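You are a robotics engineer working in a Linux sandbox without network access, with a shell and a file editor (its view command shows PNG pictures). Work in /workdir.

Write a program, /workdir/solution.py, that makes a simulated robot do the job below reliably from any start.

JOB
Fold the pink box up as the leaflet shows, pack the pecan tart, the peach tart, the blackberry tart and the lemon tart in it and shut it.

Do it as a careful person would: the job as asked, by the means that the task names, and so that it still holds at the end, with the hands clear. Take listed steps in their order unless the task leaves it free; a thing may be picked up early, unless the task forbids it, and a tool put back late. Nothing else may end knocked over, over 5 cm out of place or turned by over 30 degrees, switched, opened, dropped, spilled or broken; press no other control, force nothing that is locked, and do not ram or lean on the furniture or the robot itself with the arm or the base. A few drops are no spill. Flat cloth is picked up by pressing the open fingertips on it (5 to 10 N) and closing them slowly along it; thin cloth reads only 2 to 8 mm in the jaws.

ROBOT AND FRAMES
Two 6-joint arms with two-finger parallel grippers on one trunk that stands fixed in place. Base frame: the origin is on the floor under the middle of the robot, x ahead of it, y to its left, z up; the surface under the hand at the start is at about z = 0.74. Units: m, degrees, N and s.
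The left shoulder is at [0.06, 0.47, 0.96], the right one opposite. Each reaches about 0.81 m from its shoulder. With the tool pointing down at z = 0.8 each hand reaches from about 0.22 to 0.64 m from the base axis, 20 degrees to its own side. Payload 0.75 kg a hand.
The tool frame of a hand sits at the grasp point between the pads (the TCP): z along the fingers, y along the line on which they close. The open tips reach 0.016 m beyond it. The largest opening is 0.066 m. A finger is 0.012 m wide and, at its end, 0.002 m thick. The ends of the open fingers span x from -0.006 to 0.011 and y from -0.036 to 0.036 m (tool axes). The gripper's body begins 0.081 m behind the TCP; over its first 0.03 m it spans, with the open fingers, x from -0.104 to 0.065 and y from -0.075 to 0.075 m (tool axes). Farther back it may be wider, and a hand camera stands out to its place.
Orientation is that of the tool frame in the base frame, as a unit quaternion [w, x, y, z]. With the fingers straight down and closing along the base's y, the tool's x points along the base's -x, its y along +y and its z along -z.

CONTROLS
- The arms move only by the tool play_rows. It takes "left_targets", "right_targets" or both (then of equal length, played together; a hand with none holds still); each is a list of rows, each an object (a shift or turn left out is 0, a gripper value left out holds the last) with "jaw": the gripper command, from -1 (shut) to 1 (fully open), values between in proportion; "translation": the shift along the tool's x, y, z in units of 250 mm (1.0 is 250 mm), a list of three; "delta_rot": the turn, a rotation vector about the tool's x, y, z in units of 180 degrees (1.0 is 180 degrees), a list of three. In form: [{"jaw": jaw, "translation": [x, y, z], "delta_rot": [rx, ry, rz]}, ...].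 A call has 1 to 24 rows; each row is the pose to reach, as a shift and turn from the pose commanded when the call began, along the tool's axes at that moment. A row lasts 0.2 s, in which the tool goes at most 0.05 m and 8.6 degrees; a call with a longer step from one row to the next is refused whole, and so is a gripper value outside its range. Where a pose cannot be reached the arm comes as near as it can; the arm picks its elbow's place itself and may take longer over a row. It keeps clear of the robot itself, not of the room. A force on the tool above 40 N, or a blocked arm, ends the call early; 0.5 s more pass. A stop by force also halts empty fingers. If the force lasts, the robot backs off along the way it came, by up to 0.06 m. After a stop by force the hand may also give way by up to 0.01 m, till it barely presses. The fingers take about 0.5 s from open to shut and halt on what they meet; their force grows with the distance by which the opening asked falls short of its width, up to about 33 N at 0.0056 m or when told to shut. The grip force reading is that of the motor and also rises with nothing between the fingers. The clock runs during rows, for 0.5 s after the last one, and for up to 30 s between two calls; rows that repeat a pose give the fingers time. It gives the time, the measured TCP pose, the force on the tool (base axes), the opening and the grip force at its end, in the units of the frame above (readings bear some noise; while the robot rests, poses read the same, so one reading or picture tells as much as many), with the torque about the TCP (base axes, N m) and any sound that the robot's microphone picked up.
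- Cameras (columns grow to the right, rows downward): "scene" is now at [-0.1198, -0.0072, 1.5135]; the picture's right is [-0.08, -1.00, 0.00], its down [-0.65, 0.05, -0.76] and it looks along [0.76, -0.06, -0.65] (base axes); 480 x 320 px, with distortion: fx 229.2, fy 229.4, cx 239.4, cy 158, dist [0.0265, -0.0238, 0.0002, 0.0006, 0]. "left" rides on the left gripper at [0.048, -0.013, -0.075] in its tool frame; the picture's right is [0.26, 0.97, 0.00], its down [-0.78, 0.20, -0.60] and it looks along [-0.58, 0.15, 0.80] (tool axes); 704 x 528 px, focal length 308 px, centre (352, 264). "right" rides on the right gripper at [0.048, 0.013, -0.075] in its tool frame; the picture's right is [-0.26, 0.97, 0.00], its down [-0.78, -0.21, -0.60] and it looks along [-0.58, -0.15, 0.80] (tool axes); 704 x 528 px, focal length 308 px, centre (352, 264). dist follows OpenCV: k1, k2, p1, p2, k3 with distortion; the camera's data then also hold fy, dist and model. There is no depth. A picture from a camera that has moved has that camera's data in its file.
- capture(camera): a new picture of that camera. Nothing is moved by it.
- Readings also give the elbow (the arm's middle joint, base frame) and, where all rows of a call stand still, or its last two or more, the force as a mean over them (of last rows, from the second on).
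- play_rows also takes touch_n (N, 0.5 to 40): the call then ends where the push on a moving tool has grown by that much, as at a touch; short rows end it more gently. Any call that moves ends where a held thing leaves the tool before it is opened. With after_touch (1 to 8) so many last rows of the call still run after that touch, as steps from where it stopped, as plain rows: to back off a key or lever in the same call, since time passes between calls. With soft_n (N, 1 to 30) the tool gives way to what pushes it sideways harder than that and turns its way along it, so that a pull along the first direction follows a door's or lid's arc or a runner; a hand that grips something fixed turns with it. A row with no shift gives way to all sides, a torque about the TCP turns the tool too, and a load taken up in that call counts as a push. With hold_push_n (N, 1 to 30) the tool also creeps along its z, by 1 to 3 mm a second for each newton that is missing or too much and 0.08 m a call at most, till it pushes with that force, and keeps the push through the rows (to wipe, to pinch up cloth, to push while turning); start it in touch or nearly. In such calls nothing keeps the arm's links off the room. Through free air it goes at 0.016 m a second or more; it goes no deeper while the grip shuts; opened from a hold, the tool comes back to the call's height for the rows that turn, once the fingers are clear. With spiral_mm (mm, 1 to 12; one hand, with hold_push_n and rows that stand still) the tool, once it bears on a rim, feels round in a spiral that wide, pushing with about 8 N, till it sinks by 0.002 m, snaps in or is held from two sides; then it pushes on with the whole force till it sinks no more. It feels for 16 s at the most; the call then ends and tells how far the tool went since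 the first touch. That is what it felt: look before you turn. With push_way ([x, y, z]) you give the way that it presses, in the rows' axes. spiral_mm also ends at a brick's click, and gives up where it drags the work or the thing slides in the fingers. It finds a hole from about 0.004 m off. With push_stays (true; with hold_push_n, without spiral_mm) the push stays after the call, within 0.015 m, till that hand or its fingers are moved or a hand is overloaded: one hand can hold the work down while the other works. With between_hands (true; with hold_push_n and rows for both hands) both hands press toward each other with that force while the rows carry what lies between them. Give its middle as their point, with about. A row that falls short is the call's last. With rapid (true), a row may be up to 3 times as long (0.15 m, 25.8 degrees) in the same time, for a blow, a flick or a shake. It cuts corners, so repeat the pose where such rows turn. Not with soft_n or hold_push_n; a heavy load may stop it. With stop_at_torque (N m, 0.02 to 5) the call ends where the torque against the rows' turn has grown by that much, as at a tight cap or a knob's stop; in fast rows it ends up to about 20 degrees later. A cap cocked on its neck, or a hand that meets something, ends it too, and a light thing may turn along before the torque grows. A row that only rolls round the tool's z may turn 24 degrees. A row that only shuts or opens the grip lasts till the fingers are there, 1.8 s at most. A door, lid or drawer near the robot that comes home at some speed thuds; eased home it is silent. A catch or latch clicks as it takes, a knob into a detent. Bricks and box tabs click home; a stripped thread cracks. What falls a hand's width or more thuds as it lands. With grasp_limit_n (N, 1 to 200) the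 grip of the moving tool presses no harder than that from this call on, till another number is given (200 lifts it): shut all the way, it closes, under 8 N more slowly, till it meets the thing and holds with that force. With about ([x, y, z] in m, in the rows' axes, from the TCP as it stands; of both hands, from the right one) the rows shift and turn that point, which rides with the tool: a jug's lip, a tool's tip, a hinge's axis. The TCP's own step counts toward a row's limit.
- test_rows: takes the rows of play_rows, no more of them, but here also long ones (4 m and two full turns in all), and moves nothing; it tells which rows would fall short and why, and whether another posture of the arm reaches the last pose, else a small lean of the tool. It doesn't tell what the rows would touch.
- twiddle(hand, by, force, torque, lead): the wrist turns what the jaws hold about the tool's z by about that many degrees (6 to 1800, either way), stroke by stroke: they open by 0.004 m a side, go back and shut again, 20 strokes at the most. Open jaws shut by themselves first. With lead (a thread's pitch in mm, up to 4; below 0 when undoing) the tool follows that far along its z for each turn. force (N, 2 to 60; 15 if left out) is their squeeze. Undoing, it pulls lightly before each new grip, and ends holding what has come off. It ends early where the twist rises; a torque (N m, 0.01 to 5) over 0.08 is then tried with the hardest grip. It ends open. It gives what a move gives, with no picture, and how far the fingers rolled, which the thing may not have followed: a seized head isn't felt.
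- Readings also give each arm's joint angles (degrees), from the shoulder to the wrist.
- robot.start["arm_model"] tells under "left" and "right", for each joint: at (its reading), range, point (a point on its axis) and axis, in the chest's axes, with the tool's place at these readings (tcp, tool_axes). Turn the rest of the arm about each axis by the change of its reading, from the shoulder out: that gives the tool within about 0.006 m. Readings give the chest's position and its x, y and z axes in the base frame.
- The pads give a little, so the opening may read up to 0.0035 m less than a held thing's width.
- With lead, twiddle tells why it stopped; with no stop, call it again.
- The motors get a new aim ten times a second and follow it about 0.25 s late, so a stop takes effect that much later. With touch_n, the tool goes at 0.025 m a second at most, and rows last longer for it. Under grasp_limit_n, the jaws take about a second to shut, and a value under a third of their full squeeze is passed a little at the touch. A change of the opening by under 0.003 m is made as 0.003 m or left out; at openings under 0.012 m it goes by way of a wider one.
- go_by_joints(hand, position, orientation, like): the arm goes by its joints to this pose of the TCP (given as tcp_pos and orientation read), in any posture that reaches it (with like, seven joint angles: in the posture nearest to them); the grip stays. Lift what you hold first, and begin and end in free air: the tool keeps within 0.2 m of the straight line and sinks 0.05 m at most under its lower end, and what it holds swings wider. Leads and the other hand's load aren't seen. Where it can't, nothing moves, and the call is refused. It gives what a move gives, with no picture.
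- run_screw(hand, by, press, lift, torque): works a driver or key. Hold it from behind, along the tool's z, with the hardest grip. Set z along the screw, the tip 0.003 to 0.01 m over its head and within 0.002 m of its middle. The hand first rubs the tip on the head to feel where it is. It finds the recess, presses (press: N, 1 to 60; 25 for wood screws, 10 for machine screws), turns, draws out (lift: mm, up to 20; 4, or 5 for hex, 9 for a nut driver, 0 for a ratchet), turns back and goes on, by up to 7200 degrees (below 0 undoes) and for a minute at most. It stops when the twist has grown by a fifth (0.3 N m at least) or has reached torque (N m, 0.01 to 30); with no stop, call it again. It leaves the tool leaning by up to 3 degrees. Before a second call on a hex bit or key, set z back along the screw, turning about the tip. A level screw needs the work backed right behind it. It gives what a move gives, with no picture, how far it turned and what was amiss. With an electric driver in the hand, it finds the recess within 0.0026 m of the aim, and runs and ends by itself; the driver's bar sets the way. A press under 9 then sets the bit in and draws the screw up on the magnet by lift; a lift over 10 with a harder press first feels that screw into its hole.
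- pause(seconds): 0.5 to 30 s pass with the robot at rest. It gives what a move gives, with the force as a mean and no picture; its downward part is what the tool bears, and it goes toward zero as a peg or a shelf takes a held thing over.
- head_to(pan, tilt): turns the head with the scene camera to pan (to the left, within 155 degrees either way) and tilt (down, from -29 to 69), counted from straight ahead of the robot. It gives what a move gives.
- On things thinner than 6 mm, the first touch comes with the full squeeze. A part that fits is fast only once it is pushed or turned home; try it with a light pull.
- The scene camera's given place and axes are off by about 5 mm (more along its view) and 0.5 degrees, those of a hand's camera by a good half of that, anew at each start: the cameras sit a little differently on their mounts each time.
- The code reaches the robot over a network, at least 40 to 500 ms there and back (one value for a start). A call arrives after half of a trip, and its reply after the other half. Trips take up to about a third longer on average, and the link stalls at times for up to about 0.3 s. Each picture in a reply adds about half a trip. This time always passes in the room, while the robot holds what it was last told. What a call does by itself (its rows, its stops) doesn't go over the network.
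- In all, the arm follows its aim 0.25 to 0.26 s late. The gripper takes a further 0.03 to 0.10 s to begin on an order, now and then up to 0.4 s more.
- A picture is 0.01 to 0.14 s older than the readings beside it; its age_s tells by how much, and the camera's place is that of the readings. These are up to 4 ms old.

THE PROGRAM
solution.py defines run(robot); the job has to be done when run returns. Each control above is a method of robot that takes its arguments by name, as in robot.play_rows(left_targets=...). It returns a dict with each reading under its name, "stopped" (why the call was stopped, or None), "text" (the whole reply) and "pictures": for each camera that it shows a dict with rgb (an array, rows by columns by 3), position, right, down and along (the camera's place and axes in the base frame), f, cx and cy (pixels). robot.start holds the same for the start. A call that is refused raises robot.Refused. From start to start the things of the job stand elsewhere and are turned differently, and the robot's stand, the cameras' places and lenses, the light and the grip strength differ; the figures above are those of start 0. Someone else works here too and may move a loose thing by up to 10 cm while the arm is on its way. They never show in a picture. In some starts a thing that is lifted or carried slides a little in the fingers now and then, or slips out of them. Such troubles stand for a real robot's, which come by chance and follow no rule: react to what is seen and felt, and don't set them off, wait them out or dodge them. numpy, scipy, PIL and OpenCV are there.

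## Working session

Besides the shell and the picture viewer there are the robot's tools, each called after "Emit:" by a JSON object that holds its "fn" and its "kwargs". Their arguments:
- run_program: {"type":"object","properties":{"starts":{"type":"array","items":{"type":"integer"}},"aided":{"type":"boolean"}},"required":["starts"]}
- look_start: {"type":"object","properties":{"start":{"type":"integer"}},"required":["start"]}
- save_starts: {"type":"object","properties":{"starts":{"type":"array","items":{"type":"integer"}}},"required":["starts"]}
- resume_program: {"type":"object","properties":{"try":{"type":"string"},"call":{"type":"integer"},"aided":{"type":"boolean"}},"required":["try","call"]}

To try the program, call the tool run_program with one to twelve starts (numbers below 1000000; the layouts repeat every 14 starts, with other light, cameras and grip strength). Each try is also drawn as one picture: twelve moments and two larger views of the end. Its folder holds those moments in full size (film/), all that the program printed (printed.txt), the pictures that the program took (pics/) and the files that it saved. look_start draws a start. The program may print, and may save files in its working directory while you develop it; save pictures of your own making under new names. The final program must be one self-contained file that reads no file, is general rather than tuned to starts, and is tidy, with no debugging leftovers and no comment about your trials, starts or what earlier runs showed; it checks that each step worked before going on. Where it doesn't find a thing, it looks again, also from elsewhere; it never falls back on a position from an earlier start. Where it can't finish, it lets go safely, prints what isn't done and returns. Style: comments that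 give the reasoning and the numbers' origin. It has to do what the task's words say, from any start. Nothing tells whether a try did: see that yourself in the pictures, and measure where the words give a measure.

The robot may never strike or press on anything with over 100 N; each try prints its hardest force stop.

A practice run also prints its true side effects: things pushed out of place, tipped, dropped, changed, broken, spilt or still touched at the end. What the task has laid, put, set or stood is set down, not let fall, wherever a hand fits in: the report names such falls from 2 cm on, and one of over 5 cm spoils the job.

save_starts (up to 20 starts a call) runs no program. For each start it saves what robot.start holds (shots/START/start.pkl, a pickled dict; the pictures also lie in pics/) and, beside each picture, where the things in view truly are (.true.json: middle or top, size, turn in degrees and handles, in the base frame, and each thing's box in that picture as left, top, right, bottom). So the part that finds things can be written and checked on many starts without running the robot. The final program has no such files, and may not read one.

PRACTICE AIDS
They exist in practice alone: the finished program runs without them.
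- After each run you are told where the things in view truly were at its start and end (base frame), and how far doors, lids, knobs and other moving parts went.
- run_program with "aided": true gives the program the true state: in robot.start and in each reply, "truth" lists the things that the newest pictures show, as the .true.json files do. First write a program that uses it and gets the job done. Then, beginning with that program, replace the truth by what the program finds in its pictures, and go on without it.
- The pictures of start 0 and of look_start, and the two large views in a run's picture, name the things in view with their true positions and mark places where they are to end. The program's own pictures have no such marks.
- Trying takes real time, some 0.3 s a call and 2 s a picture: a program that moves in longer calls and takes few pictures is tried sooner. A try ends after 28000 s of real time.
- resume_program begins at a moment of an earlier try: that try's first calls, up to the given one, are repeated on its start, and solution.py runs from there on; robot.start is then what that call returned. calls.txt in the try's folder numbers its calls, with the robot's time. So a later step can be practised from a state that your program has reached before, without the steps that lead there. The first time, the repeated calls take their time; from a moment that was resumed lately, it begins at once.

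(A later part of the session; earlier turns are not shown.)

```bash
cd /workdir && cp old/v089/p6_steps.py p6_steps.py && sed -n 268,500p p6_steps.py
```

```text
    # -- moving the box

    def approach(self, arm, pose, width, within=0.005):
        """Travels to a pose over the box, and makes sure that the box is still where it was."""
        before = self.box
        self.rig.travel(arm, *pose, width)
        if not self.eyes.glance(arm):
            self.eyes.look(arm)
            self.rig.travel(arm, *pose, width)
        if before.distance(self.box) > within:
            raise Moved("the box keeps moving away")

    def route(self, x, y, yaw):
        """Places on the way to a goal, each shifted as far as needed to keep the box off other things."""
        box, stages = self.box, []
        for f in np.linspace(0, 1, 5 + int(abs(yaw - box.yaw) / 10))[1:]:
            stage = box.copy(x=box.x + f * (x - box.x), y=box.y + f * (y - box.y), yaw=box.yaw + f * (yaw - box.yaw))
            # A lid that swings toward the robot must stay short of its trunk.
            stage.x += max(0.13 - stage.corners()[:, 0].min(), 0)
            while self.eyes.tray_room(stage.corners()) < 0.025 * f:
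                stage.y += 0.003
            while self.eyes.leaflet_room(stage.corners()) < 0.015:
                stage.x -= 0.003
            stages.append(stage)
        return stages

    def drag(self, arm, x, y):
        """Slides the flat blank under two fingertips, which grip it better than the table does."""
        rig = self.rig
        rig.park(rig.other(arm))
        for _ in range(6):
            stages = self.route(x, y, self.box.yaw)
            if self.box.distance(stages[-1]) < 0.025:
                return
            # The fingers stand on the blank's middle of mass, so that it doesn't turn.
            spots = [stage.point(0, 0.06, CARD) for stage in (self.box, *stages)]
            across = np.cross(Z, unit(spots[0] - arm.shoulder))

            def path(twist):
                R = hand_axes(-Z, across) @ twist
                return [(against(spot, Z, R), R) for spot in (spots[0] + 0.07 * Z, *spots, spots[-1] + 0.07 * Z)]

            above, first, *slide, clear = path(self.plan([arm], path)[1])
            self.approach(arm, above, OPENING)
            rig.move(arm, Way(first[0] + 0.005 * Z), Way(*first), Way(push=-14 * Z), Way(), step=0.012)
            rig.move(arm, *[Way(*pose) for pose in slide], Way(), Way(push=0 * Z), Way(*clear), step=0.012)
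            self.eyes.box = stages[-1]
            self.eyes.follow(arm)
        raise Trouble("the blank doesn't slide")

    def grip_poses(self, box, name, offset, twist, angle=UPRIGHT):
        """The hand on a side wall that stands upright, 20 mm below its top edge."""
        R, t = box.folded({name: angle}).frames()[name]
        side = X if name == "side+" else -X
        return t + R @ (0.108 * side + offset * Y), R @ hand_axes(-side, Z) @ twist

    def grip(self, arm, pose, held=False):
        """Takes hold of a side wall; held says that the other hand has the box already."""
        rig = self.rig
        if held:
            rig.travel(arm, *backed(pose, 0.06), 0.05)
        else:
            self.approach(arm, backed(pose, 0.06), 0.05)
        rig.move(arm, Way(*pose), Way())
        rig.settle(arm)
        rig.move(arm, Way(width=0.012), Way(), Way(width=0), *[Way()] * 3, grasp_limit_n=200)
        self.note("grip", arm)
        if not 0.0005 < rig.gap(arm) < 0.006:
            raise Trouble("the side wall was not between the fingers")

    def let_go(self, arm):
        """Takes the push off a hand, opens it a little and draws it back."""
        width = min(self.rig.gap(arm) + 0.026, OPENING)
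        self.rig.move(arm, Way(push=0 * Z), Way(), Way(width=width), Way(), Way(), Way(*backed(arm.pose(), 0.07)))

    def plan_carry(self, stages):
        """The arm and its poses for as many of the stages as one grip on a side wall allows."""
        things, others = self.rig.things(), self.eyes.things(None)
        for count in sorted({len(stages), min(len(stages), 10), min(len(stages), 5)}, reverse=True):
            options = []
            for name, arm, flip, lean, offset in product(SIDES, self.rig.arms, (0, 180), range(-30, 31, 10),
                                                         (-0.04, 0, 0.04)):
                twist = turn(Z, flip) @ turn(Y, lean)
                poses = [self.grip_poses(stage, name, offset, twist) for stage in (self.box, *stages[:count])]
                if hand_room(things, *poses[0]) > 0.015:
                    options.append((0.2 * abs(lean) + 50 * abs(offset), arm,
                                    [backed(poses[0], 0.06), *poses, backed(poses[-1], 0.07)], (arm, poses)))
            with suppress(Trouble):
                return self.rig.choose(options, things=others)
        raise Trouble("no way to take hold of the box")

    def carry(self, x, y, within=0.012):
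        """Slides the box by a side wall to a new place, with its lid toward the left."""
        rig = self.rig
        for _ in range(6):
            # The lid swings round on the robot's side: the leaflet stands on the other.
            self.eyes.box = self.box.copy(yaw=(self.box.yaw + 90) % 360 - 90)
            stages = self.route(x, y, 0)
            if self.box.distance(stages[-1]) < within:
                return
            arm, poses = self.plan_carry(stages)
            rig.park(rig.other(arm))
            self.grip(arm, poses[0])
            rig.move(arm, *[Way(*pose) for pose in poses[1:]], Way(), step=0.012, turn_step=4)
            self.note("carried", arm)
            self.let_go(arm)
            self.eyes.box = stages[len(poses) - 2]
            self.eyes.follow(arm, SIDES)
        raise Trouble("the box doesn't get to its place")

    def hold_side(self, arm, name, angle=UPRIGHT, offset=0.04, held=False):
        """Holds a side wall upright and presses the box down by it; the hand leans toward the lid."""
        options, back, other = [], self.box.axes @ Y, self.rig.other(arm)
        for flip, lean in product((0, 180), range(-40, 41, 5)):
            pose = self.grip_poses(self.box, name, offset, turn(Z, flip) @ turn(Y, lean), angle)
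            cost = 0.2 * abs(np.degrees(np.arcsin(-pose[1][:, 2] @ back)) - 30) + 3 * pose[1][:, 0] @ back
            options.append((cost, arm, [backed(pose, 0.06), pose], pose))
        self.grip(arm, self.rig.choose(options, other.outline(other.q)), held)
        self.rig.move(arm, Way(push=-10 * Z))

    # -- folding with one hand while the other holds the box

    def sweep(self, arm, name, most):
        """Pushes an ear or a side round to most degrees with shut fingers, and lets it come back."""
        rig, other = self.rig, self.rig.other(arm)
        start = self.box.angle[name]
        frames = [self.box.folded({name: angle}).frames()[name]
                  for angle in np.r_[np.arange(start - 18, most, 9.0), most]]
        # On the outer face, 16 mm under the top edge; on an ear, 36 mm from its crease.
        spot = vec(0.110 if "+" in name else -0.110,
                   0.1145 if "back" in name else -0.1145 if "front" in name else -0.05, -CARD / 2)
        inward = unit((arm.shoulder - self.box.middle(name)) * vec(1, 1, 0))
        options = []
        for lean, heading, roll in product(range(0, 36, 5), (0, -30, 30), range(0, 360, 45)):
            R = leaning(turn(Z, heading) @ inward, lean, roll)
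            arc = [(against(t + F @ spot, -F[:, 2], R, 0.016), R) for F, t in frames]
            poses = [(arc[0][0] + 0.05 * Z, R), *arc]
            options.append((0.3 * lean + 0.02 * abs(heading), arm, poses[::3] + poses[-1:], poses))
        poses = rig.choose(options, other.outline(other.q))
        rig.travel(arm, *poses[0], 0)
        rig.move(arm, *[Way(*pose) for pose in poses[1:]], *[Way()] * 10)
        self.note("sweep %s %d" % (name, most), arm)
        back = poses[:0:-1][:9]
        rig.move(arm, *[Way(*pose) for pose in back], Way(back[-1][0] + 0.05 * Z))
        self.expect({name: max(start, set_angle(most))})

    def turn_in_ear(self, arm, name, goal):
        extra = 0
        for _ in range(4):
            self.sweep(arm, name, min(bend_for(goal) + extra, 165))
            self.eyes.look(arm, [name, PANELS[name][0]])
            if self.box.angle[name] > goal - 8:
                return
            extra += min((goal - self.box.angle[name]) / 0.6, 15)
        raise Trouble("the %s doesn't stay in" % name)

    def roll_front(self, worker, holder):
        """Raises the front wall, rolls the inner wall over the ears and clicks its tabs in.

        The ears fit under the wall top only with the sides upright, and the sides spring back
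        to 85 degrees. So the holder keeps one side up until the wall top has caught its ear,
        and then goes over to the other side.
        """
        rig = self.rig
        rig.park(worker)
        self.hold_side(holder, "side+", 91)
        box, front = self.box, self.box.axes @ -Y

        def way(twist, y, z, lean, span, push=None):
            R = leaning(front, lean, 0)
            tip = box.point(0, y * MM, z * MM) + span * MM / 2 * R[:, 1]
            return Way(tip + TIP_HALF * abs((R @ twist)[2, 0]) * Z, R @ twist, span * MM, push)

        def poses(twist):
            return [(w.p, w.R) for w in (way(twist, *row) for row in FRONT_UP + FRONT_DOWN)]

        twist = self.plan([worker], poses)[1]
        rig.travel(worker, *poses(twist)[0], 0)
        # Tipped back by 5 degrees, the box holds the inner wall's edge 23 mm up, against the
        # worker's finger, and the edge stays there by friction when the box is set down.
        (p, R), pivot, T = holder.pose(), box.point(0, 0.0815, 0), turn(box.axes @ X, -5)
        rig.move(holder, Way(push=-3 * Z), Way(pivot + T @ (p - pivot), T @ R), Way(), turn_step=2)
        self.note("tipped", holder)
        stroke = [way(twist, *row, -3 * front * (-190 < row[0] < -60)) for row in FRONT_UP[1:]]
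        rig.move(worker, *stroke[:2], Way(), step=0.006)
        self.note("under", worker)
        rig.move(holder, Way(p, R), Way(push=-10 * Z), turn_step=2)
        self.note("set down", worker)
        rig.move(worker, *stroke[2:], step=0.006)
        self.note("level", worker)
        self.let_go(holder)
        self.hold_side(holder, "side-", 91, 0.055, held=True)       # far back, clear of the worker's rail
        self.note("level", worker)
        for row in FRONT_DOWN:
            # Jaws that close during a move make the robot think that it lost a load.
            rig.move(worker, Way(width=row[3] * MM))
            rig.move(worker, way(twist, *row, -4 * Z), step=0.004)
            self.note("down %s" % (row,), worker)
        # The tabs now stand on the floor. Rocking the shut hand forward lifts them by 3 mm, so
        # that they slide to their slots, and rocking it back presses them in.
        rig.clicks = 0
        rig.move(worker, Way(width=0), *[Way()] * 4, grasp_limit_n=200)
        self.note("squeezed", worker)
        for swing in (5, 8, 11):
            for lean, push in ((swing, 0), (-swing, 8)):
                rocked = way(twist, -71, 15 + 0.2 * lean, lean, 12, -push * Z)
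                rig.move(worker, Way(rocked.p, rocked.R, 0, rocked.push), Way(), Way(), turn_step=3)
                self.note("rock %d" % lean, worker)
            if rig.clicks:
                break
        upright = way(twist, -72, 15, 0, 12, -8 * Z)
        rig.move(worker, Way(upright.p, upright.R, 0, upright.push), turn_step=3)
        self.note("upright", worker)
        if not rig.clicks:
            raise Trouble("the inner wall's tabs did not click")
        self.expect({"front wall": 90, "wall top": 82, "inner wall": 98, "side+": 90, "side-": 90,
                     "front ear+": 90, "front ear-": 90})
        self.let_go(holder)

    def tip_back(self, arm, most):
        """Creases the back wall by rocking the whole box over it, while the lid stays on the table."""
        rig, box = self.rig, self.box
        pivot, back = box.point(0, 0.0815, CARD / 2), box.axes @ Y
        turns = [turn(box.axes @ X, -angle) for angle in np.linspace(0, most, 9)]
        options = []
        for name, flip, lean, offset in product(SIDES, (0, 180), range(-40, 41, 5), (-0.02, 0, 0.02)):
            p, R = self.grip_poses(box, name, offset, turn(Z, flip) @ turn(Y, lean), 90)
            poses = [(pivot + T @ (p - pivot), T @ R) for T in turns]
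            # The hand starts out leaning to the front, with its smaller camera toward the lid.
            if R[:, 0] @ back > 0:
                cost = 0.3 * abs(np.degrees(np.arcsin(R[:, 2] @ back)) - 35) + 100 * abs(offset)
                options.append((cost, arm, [backed(poses[0], 0.06), *poses], poses))
```

```bash
cd /workdir && cat p5_eyes.py
```

```text
# How far a hand's camera may be from where it is reckoned (m, rad), before and after calibration.
ROUGH_SLACK = np.repeat([0.008, 0.05], 3)
FINE_SLACK = np.repeat([0.001, 0.004], 3)


class Eyes:
    """Takes pictures, calibrates the arms by them and keeps track of the box."""

    def __init__(self, rig):
        self.rig = rig
        self.box = None
        self.tarts = []                        # (kind, middle of its crust)
        self.leaflet = self.tray = None        # each a point on the table and axes
        self.lid_loose = False                 # the lid was swung, and may stand at any height
        rig.things = lambda: np.vstack([self.things(box) for box in self.cases()])
        rig.room = self.leaflet_room
        self.blank, self.nominal, self.slack = {}, {}, {}
        for arm in rig.arms:
            view = View(rig.reply["pictures"][arm.name], arm.name)
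            p, R = rig.read_tcp(arm)
            self.blank[arm] = view
            self.nominal[arm] = R.T @ (view.t - p) - TIP, R.T @ view.R
            self.slack[arm] = ROUGH_SLACK
        self.mount = dict(self.nominal)

    def cases(self):
        """The ways in which the box may be folded."""
        if not self.lid_loose:
            return [self.box]
        return [self.box.folded({"back wall": wall, "lid": lid, "flap": flap})
                for wall, lid, flap in ((89, 92, 88), (85, 55, 60), (55, 50, 60), (35, 15, 60))]

    def things(self, box):
        """Points on the tarts, and on those parts of a box that stand up."""
        points = [centre + TART_RADIUS * CIRCLE[::2] for _, centre in self.tarts] + [np.zeros((0, 3))]
        if box:
            Rs, ts = panel_frames(box)
            edges = (np.einsum("nij,nj->ni", Rs[EDGE_PANEL], EDGE_PLACE) + ts[EDGE_PANEL])[::2]
            R, t = box.frames()["lid"]
            points += [edges, t + np.array(list(product((-0.036, 0, 0.036), (0.17, 0.21, 0.25), [0]))) @ R.T]
        points = np.vstack(points)
        return points[points[:, 2] > TABLE + 0.012]

    def leaflet_room(self, points):
        """How far the points are from the leaflet: an A3 sheet that leans back by 25 degrees."""
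        foot, axes = self.leaflet
        x, y, z = ((points - foot) @ axes).T
        return np.max([z * sin(25) - x * cos(25), abs(y) - LEAFLET_HALF - 0.02, z - 0.28], axis=0).min()

    def tray_room(self, points):
        """How far the points are, seen from above, from the baking sheet and from the tarts."""
        middle, axes = self.tray
        return min([(abs((points - middle) @ axes)[:, :2].max(1) - 0.095).min()]
                   + [np.linalg.norm((points - centre)[:, :2], axis=1).min() - 0.03 for _, centre in self.tarts
                      if np.linalg.norm(centre - self.box.point(0, 0, 0)) > 0.075])

    def camera(self, arm, p, R):
        """The place and axes of a hand's camera when the fingertips have this pose."""
        place, axes = self.mount[arm]
        return p + R @ place, R @ axes

    def snap(self, arm):
        picture = self.rig.robot.capture(camera=arm.name)["pictures"][arm.name]
        view = View(picture, arm.name).placed(*self.camera(arm, *self.rig.where(arm)))
        view.arm, view.slack, view.joints = arm, self.slack[arm], self.rig.read_joints(arm)
        return self.masked(view, self.rig.other(arm))

    @staticmethod
    def masked(view, arm):
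        """The view without the part that this arm's hand covers."""
        p, R = arm.pose()
        view.clear = view.clear.copy()
        for points in (finger_points(arm.width + 0.006), HAND_BODY):
            pixels, depth = view.project(p + points @ R.T)
            if (depth > 0.03).sum() > 2:
                cv2.fillConvexPoly(view.clear, cv2.convexHull(pixels[depth > 0.03].astype("i4")), 0)
        return view

    def viewpoints(self, arm, target, distance, height):
        """Reachable hand poses that put the target in the part of the picture clear of the fingers."""
        place, axes = self.mount[arm]
        ray = unit(axes @ vec(0, -0.33, 1))
        other = self.rig.other(arm)
        busy, things = other.outline(other.q), self.rig.things()
        poses = []
        for lean, headings in ((0, [0]), (20, range(0, 360, 45)), (38, range(0, 360, 45))):
            for heading in headings:
                sight = turn(Z, heading) @ vec(sin(lean), 0, -cos(lean))
                for roll in range(0, 360, 45):
                    R = turn(sight, roll) @ hand_axes(sight, Y) @ hand_axes(ray, Y).T
                    p = target - distance * sight - R @ place
                    low = (p + np.vstack([HAND_BODY, 0.035 * Y, -0.035 * Y]) @ R.T)[:, 2].min()
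                    if (low > TABLE + height and hand_room(things, p, R, OPENING) > 0.02
                            and self.rig.margin(arm, [(p, R)], busy, things) > 8):
                        poses.append((p, R))
        return poses

    def aim(self, arm, target, creases=(), distance=0.2, avoid=(), boxes=()):
        """Goes to the viewpoint that tells the most, at little travel and unlike those to avoid.

        boxes are other ways in which the box may be folded.
        """
        doubt, height = {**POSE_DOUBT, **dict.fromkeys(creases, 10.0)}, 0.08

        def worth(pose):
            q = arm.ik(*pose)
            view = self.masked(self.blank[arm].placed(*self.camera(arm, *pose)), self.rig.other(arm))
            view.slack = FINE_SLACK
            novelty = min([np.linalg.norm(q - old) for old in avoid] + [1.5])
            gain = min(promise(view, box, doubt) for box in (*self.cases(), *boxes))
            return gain - 0.5 * np.linalg.norm(q - arm.q) + 3 * novelty

        poses = self.viewpoints(arm, target, distance, height) or self.viewpoints(arm, target, 0.3, height)
        if not poses:
            raise Trouble("no place to look from")
        self.rig.travel(arm, *max(poses, key=worth), OPENING, height)

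    def survey(self, arm):
        """Pictures of the flat blank from four unlike postures, each with its camera fitted to it."""
        self.rig.park(self.rig.other(arm))
        spots = sorted((self.box.point(0, y, 0) for y in (-0.08, 0, 0.1, 0.2)),
                       key=lambda spot: np.linalg.norm(spot - arm.shoulder))
        views = []
        for rank in (1, 0, 2 if arm is self.rig.left else 1, 0):
            self.aim(arm, spots[rank], avoid=[view.joints + arm.zero for view in views])
            view = self.snap(arm)
            view.slack = ROUGH_SLACK
            view = fit_camera(view, self.box)
            if borne_out([view], self.box, None, 60):
                views.append(view)
        if len(views) < 3:
            raise Trouble("the box is not where it was seen")
        return views

    def calibrate(self):
        """Solves for the joints' zero errors, the cameras' mounts and the blank's place."""
        arms, box = self.rig.arms, self.box
        views = {arm: self.survey(arm) for arm in arms}
        self.locate()
        if box.distance(self.box) > 0.012:
            raise Moved("the blank was moved between two pictures")
        outlines = [Outline(view, box).search(2) for arm in arms for view in views[arm]]
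        corners = {arm: np.median([tip_corners(view, arm.name) for view in views[arm]], axis=0) for arm in arms}
        # Zero errors are under a degree at the arm and some degrees at the wrist; then the mount.
        per_arm = np.r_[np.radians([0.7, 0.7, 0.7, 3, 3, 3]), [0.003] * 3, [0.005] * 3]
        spread = np.r_[per_arm, per_arm, 0.03, 0.03, 8]
        zeros = {}

        def misfits(x):
            errors, v = [x], x * spread
            for arm, part in zip(arms, v[:24].reshape(2, 12)):
                place, axes = self.nominal[arm]
                zeros[arm], self.mount[arm] = part[:6], (place + part[6:9], rot(part[9:]) @ axes)
                tips = views[arm][0].placed(*self.mount[arm]).project(TIP_CORNERS - TIP)[0]
                errors.append(((tips - corners[arm]) / 0.4).ravel())
            self.box = changed(box, dict(zip(POSE_DOUBT, v[24:])))
            frames = panel_frames(self.box)
            for o in outlines:
                t, R = self.camera(o.view.arm, *o.view.arm.fk(o.view.joints + zeros[o.view.arm]))
                errors.append(o.misfit(frames, np.r_[t - o.view.t, rotvec(R @ o.view.R.T)]) * o.clarity / 4)
            return errors

        errors = misfits(least_squares(lambda x: np.concatenate(misfits(x)), np.zeros(len(spread)), loss="soft_l1").x)
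        self.note("calibration", [round(float(4 * e.std()), 1) for e in errors[3:]], "prior", abs(errors[0]).max().round(1))
        # Edges that were rightly found fit to about a pixel.
        if max(4 * e.std() for e in errors[3:]) > 3:
            raise Trouble("the pictures of the box don't agree")
        for arm in arms:
            arm.q, arm.zero = arm.q + zeros[arm] - arm.zero, zeros[arm]
            self.slack[arm] = FINE_SLACK

    def note(self, *words):
        pass

    def overview(self):
        """The scene camera's picture, with both arms out of its way."""
        for arm in self.rig.arms:
            self.rig.park(arm)
        return View(self.rig.robot.capture(camera="scene")["pictures"]["scene"])

    def find_things(self):
        view = self.overview()
        box, box_score = find_box(view, Box(0.425, 0.15, 0), np.arange(-180, 180, 5), vec(0.225, 0.45))
        *self.leaflet, leaflet_score = find_leaflet(view, box)
        *self.tray, tray_score = find_tray(view)
        self.note("scores", box_score, leaflet_score, tray_score, self.leaflet[0], self.tray[0])
        # What is really there stands out from its surroundings by more than their scatter.
        if min(box_score, leaflet_score, tray_score) < 0.8:
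            raise Trouble("the box, the leaflet or the baking sheet is not to be seen")
        self.box = box
        spots = rectangle(-0.043, 0.043, -0.043, 0.043, 0) + (CRUST - TABLE) * Z
        self.tarts = [(None, self.tray[0] + self.tray[1] @ spot) for spot in spots]

    def locate(self):
        """Finds the box again, to about a centimetre, when the hands' cameras have lost it."""
        view, yaws = self.overview(), self.box.yaw + np.arange(-40, 41, 5)
        self.box = max((find_box(view, box, yaws, 0.13) for box in self.cases()), key=lambda found: found[1])[0]

    def glance(self, arm, creases=()):
        """Measures the box's place and the named creases from where the hand is; tells whether it could."""
        view = self.snap(arm)
        creases = list(dict.fromkeys([*creases, *["back wall", "lid"] * self.lid_loose]))
        for _ in range(2):
            box, self.views, self.doubt = best_fit([measure([view], case, creases) for case in self.cases()])
            if not borne_out(self.views, box, None, 25):
                return False
            unsure = [name for name in creases if not borne_out(self.views, box, carried_by(name), 8)]
            self.box = box.folded({name: self.box.angle[name] for name in unsure})
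            if not unsure:
                self.lid_loose = False
                return True
        return False

    def look(self, arm, creases=(), distances=(0.2, 0.2, 0.28, 0.28)):
        """The same from a viewpoint chosen for it, and from others if that one won't do."""
        target = np.mean([self.box.middle(name) for name in ("floor", *creases, *creases)], axis=0)
        tried, boxes = [], []
        for distance in distances:
            self.aim(arm, target, creases, distance, tried, boxes)
            if self.glance(arm, creases):
                return
            # A flap that doesn't show is most likely edge-on to the camera.
            tried, boxes = tried + [arm.q], [self.box.edge_on(creases, self.views[0].t)]
        raise Trouble("the box is not as it should be")

    def follow(self, arm, creases=()):
        """Measures the box after a move that may have left it far from where it was expected."""
        if not self.glance(arm, creases):
            try:
                self.look(arm, creases, distances=(0.22,))
            except Trouble:
                self.locate()
                self.look(arm, creases)

    def review(self, arm):
        """Measures the box's place, and all flaps that stand up as far as two more pictures show them."""
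        self.follow(arm)
        creases, tried = [name for name in CREASES if self.box.middle(name)[2] > TABLE + CARD], []
        for _ in range(2 * bool(creases)):
            self.aim(arm, self.box.point(0, 0.05, 0.02), creases, 0.25, tried)
            self.glance(arm, creases)
            tried.append(arm.q)

    def spot_tarts(self, arm, middle, reach):
        """Notes the tarts that the hand's camera shows round middle, and forgets those that are gone."""
        view = self.snap(arm)
        middle = vec(*middle[:2], CRUST)
        found = find_tarts(view, self.box, middle, reach)

        def replaced(centre):
            in_sight = view.shows(*view.project(centre + 0.03 * CIRCLE)).mean() > 0.8
            return (in_sight and abs(centre - middle).max() < reach
                    or any(np.linalg.norm(centre - new) < 0.045 for _, new in found))

        self.tarts = [tart for tart in self.tarts if not replaced(tart[1])] + found
        return found

    def search_tarts(self, arm, middle, distance=0.26):
        """The same from the nearest viewpoint over middle."""
        poses = self.viewpoints(arm, vec(*middle[:2], CRUST), distance, 0.06)
        if poses:
            pose = min(poses, key=lambda pose: np.linalg.norm(arm.ik(*pose) - arm.q) + 4 * pose[1][2, 2])
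            self.rig.travel(arm, *pose, OPENING)
            self.spot_tarts(arm, middle, 0.14)
```

```bash
cd /workdir && cat t19.py && python3 t19.py 2>&1 | tail -70
```

```text
import re,glob
for d in sorted(glob.glob('runs/08[6-9]_*')+glob.glob('runs/09[0-9]_*')):
    try: L=open(d+'/log.txt').read().split('\n')
    except: continue
    o=[]
    for i,l in enumerate(L):
        if 'DONE raise the sides' in l: o.append('=> '+' '.join(re.findall(r'S[+-]=\d+',l))); break
        m=re.match(r'#\d+ most (\d+) inset (\d+) limit (\d+)',l)
        if m:
            s=max(re.findall(r'(S[+-])=(\d+)',l),key=lambda t:int(t[1]))
            nx=[x for x in L[i:i+6] if x.startswith('LOOK') and 'FAILED' not in x]
            r=re.findall(re.escape(s[0])+r'=(\d+)',nx[0]) if nx else ''
            o.append('%s aim%s l%s %s->%s |'%(s[0],m[1],m[3],s[1],'/'.join(r)))
    print(d[5:],*o)
086_start15 S+ aim153 l40 143->81/80 | S+ aim153 l40 139->83/83 | S- aim150 l32 137->78/77 | S- aim153 l28 140->83/82 | => S+=82 S-=82
086_start17 S+ aim153 l40 143->82/81 | S- aim153 l32 138->76/77 | S- aim153 l28 140->82/81 | => S+=80 S-=81
086_start19 S+ aim153 l40 137->78/77 | S+ aim153 l40 145->85/84 | S- aim142 l36 128->72/71 | S- aim153 l28 141->81/81 | => S+=84 S-=81
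086_start20 S+ aim153 l36 140->79/79 | S+ aim153 l32 139->82/81 | S- aim153 l28 142->82/81 | => S+=81 S-=81
086_start23 S+ aim153 l40 135->76/75 | S+ aim153 l40 144->84/83 | S- aim142 l32 132->73/73 | S- aim153 l28 140->82/81 | => S+=83 S-=81
086_start24 S+ aim153 l40 141->80/79 | S+ aim153 l36 144->85/84 | S- aim153 l28 140->79/79 | S- aim164 l28 147->85/85 | => S+=83 S-=85
086_start25
087_start23 S+ aim153 l40 120->67/66 | S+ aim153 l40 114->67/67 | S+ aim158 l40 130->75/75 | S+ aim166 l40 142->83/82 | S- aim142 l32 134->74/74 | S- aim153 l28 141->83/82 | => S+=82 S-=82
087_start25 S+ aim153 l40 137->76/77 | S+ aim153 l40 144->85/85 | S- aim142 l32 131->73/73 | S- aim153 l28 141->82/81 | => S+=84 S-=81
087_start29 S+ aim153 l40 147->83/83 | S- aim153 l32 139->78/78 | S- aim153 l28 142->83/82 | => S+=82 S-=82
087_start31 S+ aim153 l40 142->81/80 | S- aim153 l32 138->78/77 | S- aim153 l28 140->83/82 | => S+=80 S-=82
087_start35 S+ aim150 l40 136->77/77 | S+ aim153 l40 145->85/84 | S- aim142 l32 131->72/73 | S- aim153 l28 140->81/80 | => S+=84 S-=80
087_start40 S+ aim142 l40 133->74/74 | S+ aim153 l40 147->85/84 | S- aim142 l36 134->74/74 | S- aim153 l28 137->80/80 | S- aim163 l28 138->82/81 | => S+=84 S-=81
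087_start44 S+ aim134 l28 111->63/63 | S+ aim153 l40 136->78/77 | S+ aim167 l36 145->86/85 | S- aim153 l32 140->77/78 | S- aim153 l28 142->83/82 | => S+=85 S-=82
087_start50 S+ aim150 l40 140->79/78 | S+ aim153 l40 143->84/84 | S- aim142 l36 135->76/76 | S- aim153 l28 142->83/82 | => S+=83 S-=82
087_start55 S+ aim153 l40 139->78/78 | S+ aim153 l40 144->84/83 | S- aim150 l32 136->75/75 | S- aim153 l28 142->82/82 | => S+=83 S-=82
087_start61 S+ aim142 l40 124->69/69 | S+ aim153 l36 141->81/80 | S+ aim161 l36 146->86/85 | S- aim153 l28 140->78/78 | S- aim166 l28 147->86/85 | => S+=85 S-=85
088_start28 S+ aim153 l40 142->81/80 | S- aim150 l36 139->78/78 | S- aim153 l28 142->83/83 | => S+=80 S-=83
088_start30 S+ aim153 l40 139->78/77 | S+ aim153 l28 138->81/80 | S- aim153 l32 140->79/78 | S- aim164 l28 145->84/84 | => S+=80 S-=84
088_start32
088_start34 S+ aim153 l40 139->79/78 | S+ aim153 l36 143->84/83 | S- aim153 l28 139->79/78 | S- aim165 l28 146->85/85 | => S+=83 S-=85
088_start38 S+ aim153 l36 142->81/80 | S- aim153 l28 141->80/80 | S- aim163 l28 147->86/86 | => S+=80 S-=86
088_start43 S+ aim153 l40 141->80/79 | S+ aim153 l40 144->85/84 | S- aim142 l32 134->76/75 | S- aim153 l28 142->83/82 | => S+=84 S-=82
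088_start47 S+ aim142 l40 128->73/72 | S+ aim153 l40 145->84/83 | S- aim142 l32 131->73/72 | S- aim153 l28 139->80/80 | S- aim162 l28 145->85/84 | => S+=82 S-=84
088_start49 S+ aim153 l40 116-> | S+ aim153 l36 144->83/83 | S- aim153 l28 140->80/79 | S- aim163 l28 143->85/84 | => S+=82 S-=84
089_start32 S+ aim134 l28 117->65/66 | S+ aim153 l40 126->70/71 | S+ aim166 l40 110->72/71 | S+ aim166 l40 149->87/86 | S- aim150 l32 138->77/77 | S- aim153 l28 140->82/82 | => S+=86 S-=82
089_start62 S+ aim142 l40 132->73/73 | S+ aim153 l40 122->74/73 | S+ aim166 l40 144->84/83 | S- aim142 l36 134->75/75 | S- aim153 l28 142->83/82 | => S+=83 S-=82
089_start64 S+ aim153 l40 141->79/79 | S+ aim153 l32 140->82/82 | S- aim153 l28 139->79/78 | S- aim164 l28 141->83/83 | => S+=81 S-=83
089_start66 S+ aim153 l40 139->79/78 | S+ aim153 l40 144->85/84 | S- aim150 l32 138->78/77 | S- aim153 l28 141->83/82 | => S+=83 S-=82
089_start68 S+ aim153 l40 143->81/80 | S+ aim153 l32 144->84/84 | S- aim153 l28 139->80/79 | S- aim163 l28 136->81/80 | S- aim166 l28 138->82/81 | => S+=83 S-=81
089_start69 S+ aim153 l40 136->77/77 | S+ aim153 l40 142->83/82 | S- aim150 l36 138->78/77 | S- aim153 l28 141->82/82 | => S+=82 S-=82
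089_start71 S+ aim153 l36 142->81/80 | S+ aim161 l32 148->87/86 | S- aim153 l28 141->82/80 | => S+=85 S-=80
089_start73 S+ aim142 l40 134->75/75 | S+ aim153 l40 144->84/84 | S- aim142 l32 131->72/73 | S- aim153 l28 142->84/84 | => S+=83 S-=84
089_start74 S+ aim153 l40 140->80/80 | S+ aim163 l36 146->86/85 | S- aim150 l32 121->67/68 | S- aim153 l28 136->77/78 | S- aim168 l28 140->83/82 | => S+=84 S-=82
089_start77 S+ aim142 l40 137->76/76 | S+ aim153 l40 144->83/83 | S- aim150 l32 135->74/75 | S- aim153 l28 140->82/81 | => S+=83 S-=81
089_start81 S+ aim153 l40 106->71/69 | S+ aim166 l40 145->84/83 | S- aim142 l32 136->77/76 | S- aim153 l28 142->83/83 | => S+=83 S-=83
089_start84 S+ aim142 l40 122->68/67 | S+ aim153 l40 143->83/82 | S- aim150 l32 136->77/76 | S- aim153 l28 143->83/83 | => S+=82 S-=83
090_start71
091_start81
092_start71
093_start71
094_start71
```

```bash
cd /workdir && cat t21.py | head -30; python3 t21.py 087 089 2>&1 | cut -c1-200 | tail -30; cat e1.py; cat e4.py | head -50
```

```text
import re,glob,sys
for d in sorted(sum((glob.glob('runs/%s_*'%a) for a in sys.argv[1:]),[])):
    try: L=open(d+'/log.txt').read().split('\n')
    except: continue
    o=[]
    for i,l in enumerate(L):
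        m=re.match(r'#\d+ (set down|level|down \(-57|squeezed|rock -?\d+|upright)',l)
        if 'heard' in l: o.append('CLICK'*l.count('click') or l[-20:])
        if m:
            g=lambda k:(re.search(r' '+re.escape(k)+r'=(-?\d+)',l) or [0,'--'])[1]
            if m[1]=='set down': o.append('S%s/%s E%s/%s'%(g('S+'),g('S-'),g('FE+'),g('FE-')))
            elif m[1]=='level': o.append('[%s %s/%s]'%(g('S+')+'/'+g('S-'),g('WT'),g('IW')))
            else: o.append('%s/%s'%(g('WT'),g('IW')))
            if m[1]=='upright': break
    print(d[5:],*o)
087_start23 S91/82 E88/87 [91/87 75/13] [89/91 79/10] 98/59 71/109 70/110 78/102 76/104 CLICKCLICK 81/99 81/99
087_start25 S90/-- E87/83 [91/82 46/46] [87/91 50/45] 97/63 73/107 71/109 79/101 77/103 CLICKCLICK 81/99 81/99
087_start29 S91/81 E92/87 [91/86 74/14] [88/90 79/10] 87/75 70/110 68/112 78/102 75/105 CLICKCLICK 82/99 81/99
087_start31 S91/-- E96/86 [91/86 71/14] [87/90 76/11] 90/70 73/108 72/108 79/101 CLICKCLICK 79/101 80/101 80/101
087_start35 S91/78 E91/85 [92/83 52/39] [86/90 55/38] 97/63 69/111 68/112 77/103 73/108 CLICKCLICK 81/99 81/99
087_start40 S91/81 E88/84 [92/86 75/16] [88/90 78/14] 97/62 69/110 70/110 CLICKCLICK 79/101 79/101
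087_start44 S91/81 E85/82 [91/85 68/20] [88/91 72/16] 97/62 69/111 68/112 77/104 74/106 CLICKCLICK 81/100 81/100
087_start50 S90/-- E86/85 [91/86 74/14] [89/91 79/10] 97/62 73/107 71/109 CLICKCLICK 80/101 80/101
087_start55 S92/82 E87/84 [92/87 77/13] [89/90 82/10] 98/59 70/110 68/112 78/102 74/107 CLICKCLICK 82/99 82/99
087_start61 S92/85 E90/84 [91/87 78/11] [89/90 80/10] 91/70 69/111 68/112 78/103 75/105 CLICKCLICK 81/99 81/99
089_start32 S91/80 E81/84 [91/86 73/16] [89/90 76/13] 97/63 69/111 68/112 78/102 74/106 CLICKCLICK 81/99 81/99
089_start62 S91/81 E86/81 [91/85 66/25] [88/90 70/21] 96/63 69/111 68/112 79/102 72/108 CLICKCLICK 81/99 81/99
089_start64 S90/83 E88/84 [91/86 75/13] [89/90 79/10] 98/59 71/109 70/110 78/102 76/104 CLICKCLICK 81/99 81/99
089_start66 S91/81 E88/84 [91/85 68/16] [88/90 73/14] 97/61 71/109 70/110 79/102 76/104 CLICKCLICK 81/99 81/99
089_start68 S91/79 E92/86 [91/83 54/36] [85/90 57/34] 97/62 69/111 68/112 77/104 75/106 CLICKCLICK 80/100 80/100
089_start69 S90/-- E88/85 [91/86 73/16] [88/91 76/13] 97/60 73/108 71/109 CLICKCLICK 80/101 80/101
089_start71 S91/79 E83/85 [91/80 32/60] [90/90 34/60] 36/126 58/122 58/121 61/119 58/121 61/118 56/120 61/118 60/120
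089_start73 S91/83 E90/85 [92/87 85/13] [88/90 88/10] 96/63 77/90 69/111 CLICKCLICK 79/101 79/101
089_start74 S91/81 E84/86 [91/87 82/13] [88/90 86/10] 96/63 69/111 68/112 78/102 75/105 CLICKCLICK 81/100 81/100
089_start77 S91/80 E91/86 [91/85 64/22] [88/90 69/20] 97/62 69/111 68/112 77/104 75/105 CLICKCLICK 80/100 80/100
089_start81 S91/-- E98/79 [91/81 38/54] [83/91 40/55] 47/114 58/121 59/121 60/119 59/120 61/119 56/120 61/119 60/119
089_start84 S91/83 E88/81 [91/87 74/17] [88/91 77/14] 98/59 70/110 68/112 CLICKCLICK 80/101 79/101
def main(robot):
    j,done=begin(robot); work(j)
import os,re
def main(robot):
    j,done=begin(robot); seed=int(abs(robot.start['right_tcp_pos'][0]*1e4+robot.start['pictures']['scene']['position'][0]*1e7))%100000
    rng=np.random.default_rng(seed); log('seed',seed)
    st=dict(step=0,drops=0,shift={})
    steps=rng.choice([2,3,5,6,7,8,9],2,replace=False).tolist()+[1]
    for k in steps: st['shift'][k]=0 if k in(2,3,5,7,9) else int(rng.integers(0,3 if k==1 else 8))
    rig=j.rig; travel=rig.travel; play=rig.play
    def travel2(arm,*a,**k):
        travel(arm,*a,**k)
        c=st['shift'].get(st['step'])
        if c is not None and not k.get('carrying') and rig.other(arm).pose()[0][2]>0.9 and arm.pose()[0][2]<0.95:
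            if c==0:
                an=rng.uniform(0,6.28); d=rng.uniform(0.03,0.1); b=j.box
                j.eyes.box=b.copy(x=b.x+d*np.cos(an),y=b.y+d*np.sin(an),yaw=b.yaw+rng.uniform(-10,10)); log('INJECT shift #%d step %d'%(rig.robot.n,st['step']),show(j.box.folded({k:0 for k in CREASES})),'from',show(b.folded({k:0 for k in CREASES})))
                st['shift'][st['step']]=None
            else: st['shift'][st['step']]=c-1
    def play2(plans,carrying=False,**o):
        (arm,rows),=list(plans.items())[:1]
        if carrying and st['drops']<2 and len(rows)>3 and rng.random()<0.22 and rig.gap(arm)>GRIPPED:
            k=int(rng.integers(1,len(rows))); st['drops']+=1
            play({arm:rows[:k]+[(rows[k][0],OPENING,rows[k][2])]*3+[(rows[k][0],0,rows[k][2])]*6})
            log('INJECT drop #%d at'%rig.robot.n,(rig.where(arm)[0]*1000).round(),[(t['name'][:5],t['centre'],t.get('tilt')) for t in rig.robot.live or [] if t['name'].endswith(' tart')])
            raise Stopped('slip')
        play(plans,carrying,**o)
    rig.travel=travel2; rig.play=play2
    for k in range(10):
        st['step']=k
        if work(j,k,k)==False: break
```

```bash
cd /workdir && python3 t20.py 087 088 089 2>&1 | cut -c1-220 | tail -32; cat dev2.py | head -120
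```

```text
087_start23 FE- 153 153->89/87 [7 2] | FE+ 153 157->89/88 [6 4] | BE+ 156 146->83/82 [8 1] | BE- 156 153->87/86 [8 0] |
087_start25 FE- 153 147->84/83 [-0 6] | FE+ 153 154->87/87 [-2 3] | BE+ 156 144->83/82 [1 0] | BE- 156 141->79/80 [0 2] | BE- 165 152->88/88 [-3 5] |
087_start29 FE- 153 154->88/87 [6 3] | FE+ 153 164->93/92 [-0 3] | BE+ 156 146->82/82 [4 0] | BE- 156 143->81/80 [1 2] |
087_start31 FE- 153 153->87/86 [5 1] | FE+ 153 169->96/96 [4 1] | BE+ 156 138->79/78 [10 -4] | BE+ 165 160->91/91 [7 0] | BE- 156 149->85/84 [4 1] |
087_start35 FE- 153 150->86/85 [-2 3] | FE+ 153 160->91/91 [-3 3] | BE+ 156 151->86/86 [-2 0] | BE- 156 148->84/84 [1 0] |
087_start40 FE- 153 148->85/84 [-1 3] | FE+ 153 157->89/88 [-3 4] | BE+ 156 151->85/85 [0 4] | BE- 156 152->86/85 [3 -0] |
087_start44 FE- 153 145->83/82 [-2 -5] | FE+ 153 152->86/86 [-2 -2] | BE+ 156 150->85/85 [-2 -7] | BE- 156 147->84/83 [2 -6] |
087_start50 FE- 153 149->86/85 [4 -0] | FE+ 153 152->86/86 [1 -1] | BE+ 156 142->81/80 [6 -6] | BE- 156 151->86/85 [2 -2] |
087_start55 FE- 153 149->84/84 [-6 4] | FE+ 153 154->87/87 [-8 3] | BE+ 156 158->90/90 [-9 7] | BE- 156 146->82/82 [-0 -0] |
087_start61 FE- 153 149->84/84 [2 2] | FE+ 153 6->5/6 [1 2] | FE+ 165 160->90/90 [-2 3] | BE+ 156 144->81/81 [3 -1] | BE- 156 147->83/83 [0 1] |
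088_start28 FE- 153 144->82/82 [-2 3] | FE+ 153 166->95/95 [-4 2] | BE+ 156 145->82/82 [-0 0] | BE- 156 154->87/87 [-2 3] |
088_start30 FE- 153 146->82/82 [-1 -6] | FE+ 153 169->96/95 [-4 -2] | BE+ 156 154->87/87 [-4 -3] | BE- 156 150->85/85 [0 -5] |
088_start32
088_start34 FE- 153 138->78/78 [4 -1] | FE+ 153 -4-> [5 -0] | FE+ 165 163->93/93 [5 -1] | FE- 153 137->80/80 [2 -2] | BE+ 156 144->83/82 [7 -6] | BE- 156 144->81/82 [2 -1] |
088_start38 FE- 153 141->81/80 [2 4] | FE+ 153 167->95/94 [-0 3] | BE+ 156 151->86/86 [-0 2] | BE- 156 149->84/84 [3 3] |
088_start43 FE- 153 147->85/84 [1 2] | FE+ 153 171->98/98 [-6 2] | BE+ 156 144->82/81 [2 -1] | BE- 156 147->84/83 [-3 3] |
088_start47 FE- 153 144->82/82 [-2 4] | FE+ 153 151->86/86 [-2 4] | BE+ 156 158->90/90 [-5 6] | BE- 156 153->87/87 [3 -0] |
088_start49 FE- 153 146->84/83 [-0 3] | FE+ 153 169->96/96 [-5 5] | BE+ 156 146->82/82 [2 2] | BE- 156 145->82/82 [-3 3] |
089_start32 FE- 153 146->84/84 [1 2] | FE+ 153 142->80/81 [3 -1] | BE+ 156 142->81/81 [5 -4] | BE- 156 150->86/86 [0 0] |
089_start62 FE- 153 144->82/81 [6 0] | FE+ 153 154->86/86 [7 2] | BE+ 156 147->83/82 [9 -1] | BE- 156 144->81/81 [7 -0] |
089_start64 FE- 153 149->85/84 [2 -2] | FE+ 153 158->88/88 [1 -2] | BE+ 156 150->84/84 [1 -3] | BE- 156 146->82/82 [4 -6] |
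089_start66 FE- 153 148->85/84 [3 5] | FE+ 153 155->88/88 [1 3] | BE+ 156 143->82/81 [3 1] | BE- 156 150->86/86 [1 4] |
089_start68 FE- 153 153->87/86 [0 3] | FE+ 153 164->93/92 [-7 2] | BE+ 156 145->83/82 [1 -0] | BE- 156 147->82/83 [-2 1] |
089_start69 FE- 153 150->86/85 [-6 2] | FE+ 153 156->88/88 [-7 2] | BE+ 156 163->92/92 [-10 7] | BE- 156 150->84/84 [0 -4] |
089_start71 FE- 153 150->86/85 [4 5] | FE+ 153 148->83/83 [2 6] |
089_start73 FE- 153 149->85/85 [6 1] | FE+ 153 159->90/90 [5 0] | BE+ 156 153->87/87 [5 3] | BE- 156 150->85/85 [11 -6] |
089_start74 FE- 153 152->87/86 [1 1] | FE+ 153 149->84/84 [2 3] | BE+ 156 147->84/83 [2 -3] | BE- 156 150->85/85 [2 -1] |
089_start77 FE- 153 151->87/86 [-3 3] | FE+ 153 162->91/91 [-4 6] | BE+ 156 145->82/82 [1 1] | BE- 156 151->86/86 [-1 5] |
089_start81 FE- 153 139->79/79 [-2 7] | FE+ 153 172->98/98 [-4 7] |
089_start84 FE- 153 143->81/81 [-1 4] | FE+ 153 156->88/88 [0 4] | BE+ 156 161->92/92 [-4 7] | BE- 156 155->88/88 [4 1] |

_F=open("log.txt","a")
def log(*a): _F.write(" ".join(str(x) for x in a)+"\n"); _F.flush()
JL=False; ALLTEXT=False
class Spy:
    def __init__(s,robot): s._r=robot; s.start=robot.start; s.Refused=robot.Refused; s.n=0; s.tb=truth_box(robot.start.get('truth')); s.T={}; s.live=None; s.take(robot.start)
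    def take(s,r):
        s.live=r.get('truth'); s.tb=truth_box(s.live,s.tb)
        for t in s.live or []: s.T[t['name']]=t
        if r.get('stopped'): log('   STOP',s.n,r['stopped'][:260])
        if 'text' in r:
            for l in r['text'].split('\n'):
                if l and not l.startswith(('left','right','time','chest','head')) and (ALLTEXT or any(w in l for w in('sound','click','thud','hear','short','reach','near'))): log('   TEXT',s.n,l[:250])
    def __getattr__(s,k):
        f=getattr(s._r,k)
        def g(**kw):
            s.n+=1; r=f(**kw); s.take(r); return r
        return g
class DEyes(Eyes):
    count=0
    def note(s,*a): log(*a)
    def overview(s):
        v=Eyes.overview(s); Image.fromarray(v.rgb).save('c%03d_over.png'%s.rig.robot.n); pickle.dump(v.__dict__,open('o%03d.pkl'%s.rig.robot.n,'wb')); return v
    def snap(s,arm):
        v=Eyes.snap(s,arm); s.count+=1; spy=s.rig.robot
        pickle.dump(dict(rgb=v.rgb,hand=arm.name,t=v.t,R=v.R,focal=v.focal,centre=v.centre,slack=v.slack,exp=s.box.__dict__,truth=spy.tb and spy.tb.__dict__,T=spy.live),open('v%03d.pkl'%s.count,'wb')); return v
    def glance(s,arm,creases=(),**k):
        r=Eyes.glance(s,arm,creases,**k); spy=s.rig.robot
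        draw(s.views[-1],s.box,'v%03d_%s.png'%(s.count,arm.name))
        log('LOOK%d'%s.count,'' if r else 'FAILED',show(s.box.folded({k:0 for k in CREASES if k not in creases})),'sup %d/%d'%support(s.views,s.box),'sd',' '.join('%.1f'%v for k,v in s.doubt.items() if k in creases),'| true',show(spy.tb.folded({k:0 for k in CREASES if k not in creases})) if spy.tb else '')
        return r
    def spot_tarts(s,arm,middle,reach):
        DBG.clear(); r=Eyes.spot_tarts(s,arm,middle,reach); T={k:np.array(t['centre']) for k,t in s.rig.robot.T.items() if k.endswith(' tart')}; o=[]
        for (kind,c),g in zip(r,DBG):
            n=min(T,key=lambda n:np.linalg.norm(T[n]-c)) if T else None
            o.append('%s%s %s %s'%(kind[:4],'' if not T or n.startswith(kind) else '!'+n,((c-(T[n] if T else 0))[:2]*1000).round(1),g[:10]))
        log('TARTS%d'%s.count,'; '.join(o),'next',DBG[-1]); return r
class DRig(Rig):
    def anchor(s,arm):
        if s.robot.n>2: log('   anchor',s.robot.n,arm.name,((s.where(arm)[0]-arm.pose()[0])*1000).round(1))
        Rig.anchor(s,arm)
    def resync(s,arm,moving=False):
        Rig.resync(s,arm,moving)
        if moving: log('   resync F',s.reply[arm.name+'_ft_force'],((arm.sent[0]-s.read_tcp(arm)[0])*1000).round(1))
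class DJob(Job):
    def __init__(s,robot):
        s.rig=DRig(Spy(robot)); s.eyes=DEyes(s.rig); s.left,s.right=s.rig.arms
    def note(s,tag,arm=None):
        spy=s.rig.robot; o=''
        if isinstance(tag,Trouble):
            import traceback
            lost=not isinstance(tag,Moved)
            log('TROUBLE' if lost else 'MOVED','#%d'%spy.n,':',str(tag)[:200],'@',' '.join(f.name for f in traceback.extract_tb(tag.__traceback__)[1:]))
            if not lost: return
            s.scene('trouble'); tag='state'
        if arm:
            p,R=s.rig.where(arm); o='%s e%s F%s w%.1f'%(arm.name[0].upper(),np.round(s.box.axes.T@(p-arm.pose()[0])*1000,1),np.round(s.rig.reply[arm.name+'_ft_force']).astype(int),s.rig.gap(arm)*1000)
        if arm and JL: o+=' dq%s way%s'%(np.degrees(s.rig.read_joints(arm)+arm.zero-arm.q).round(2),arm.way.round().astype(int))
        live=[t['name'] for t in spy.live or []]; tb=spy.tb
        if tb is not None:
            tb=tb.folded({k:0 for k,v in TN.items() if 'pink box '+v not in live}); pb=spy.T.get('pink box',{})
            o+=' '+show(tb)+(' TILT%s z%s'%(pb.get('tilt'),pb['centre'][2]) if pb.get('tilt') else '')
        log('#%d'%spy.n,tag,o)
    def scene(s,tag):
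        r=s.rig.robot.capture(camera='scene'); Image.fromarray(r['pictures']['scene']['rgb']).save('c%03d_%s.png'%(s.rig.robot.n,tag))
    def shot(s,arm,tag):
        r=s.rig.robot.capture(camera=arm.name); Image.fromarray(r['pictures'][arm.name]['rgb']).save('c%03d_%s_%s.png'%(s.rig.robot.n,tag,arm.name))
    def ck(s,tag):
        st=dict(n=s.rig.robot.n,count=s.eyes.count,arms=[a.__dict__ for a in s.rig.arms],box=s.box.__dict__,mount=[s.eyes.mount[a] for a in s.rig.arms],slack=[s.eyes.slack[a] for a in s.rig.arms],tb=s.rig.robot.tb and s.rig.robot.tb.__dict__,T=s.rig.robot.T,start=s.start0,extra=getattr(s,'extra',{}),tarts=s.eyes.tarts,leaflet=s.eyes.leaflet,tray=s.eyes.tray)
        pickle.dump(st,open('ck_%s.pkl'%tag,'wb')); log('CK',tag,'call',s.rig.robot.n,'t',s.rig.reply['time'])
def mkbox(d):
    b=Box(0,0,0); b.__dict__.update(d); return b
def begin(robot,ck=None):
    if robot.start['time']<1:
        j=DJob(robot); j.start0={k:v for k,v in robot.start.items()}; return j,False
    st=pickle.load(open('/workdir/runs/'+ck,'rb'))
    class R0: start=st['start']; Refused=robot.Refused
    j=DJob(R0); j.start0=st['start']; spy=j.rig.robot; spy._r=robot; spy.n=st['n']; spy.T=st['T']; spy.tb=st['tb'] and mkbox(st['tb']); j.eyes.count=st['count']; j.extra=st['extra']
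    if 'left_tcp_pos' in robot.start: j.rig.reply=robot.start
    for a,d,m,sl in zip(j.rig.arms,st['arms'],st['mount'],st['slack']): a.adrift=False; a.__dict__.update(d); j.eyes.mount[a]=m; j.eyes.slack[a]=FINE_SLACK
    j.eyes.box=mkbox(st['box']); j.eyes.tarts=st.get('tarts',[]); j.eyes.leaflet=st.get('leaflet'); j.eyes.tray=st.get('tray'); return j,True
def run(robot):
    import traceback
    try: main(robot)
    except Exception: log(traceback.format_exc()[-900:])

def work(j,first=0,last=99):
    for k,(what,step) in enumerate(j.steps()):
        if not first<=k<=last: continue
        try: j.attempt(step)
        except Trouble: log('GAVE UP',what); j.withdraw(); j.scene('end'); return False
        j.note('DONE '+what); j.ck('%d'%k)
    if last>=len(j.steps())-1: j.withdraw(); j.scene('end'); j.note('END')
```

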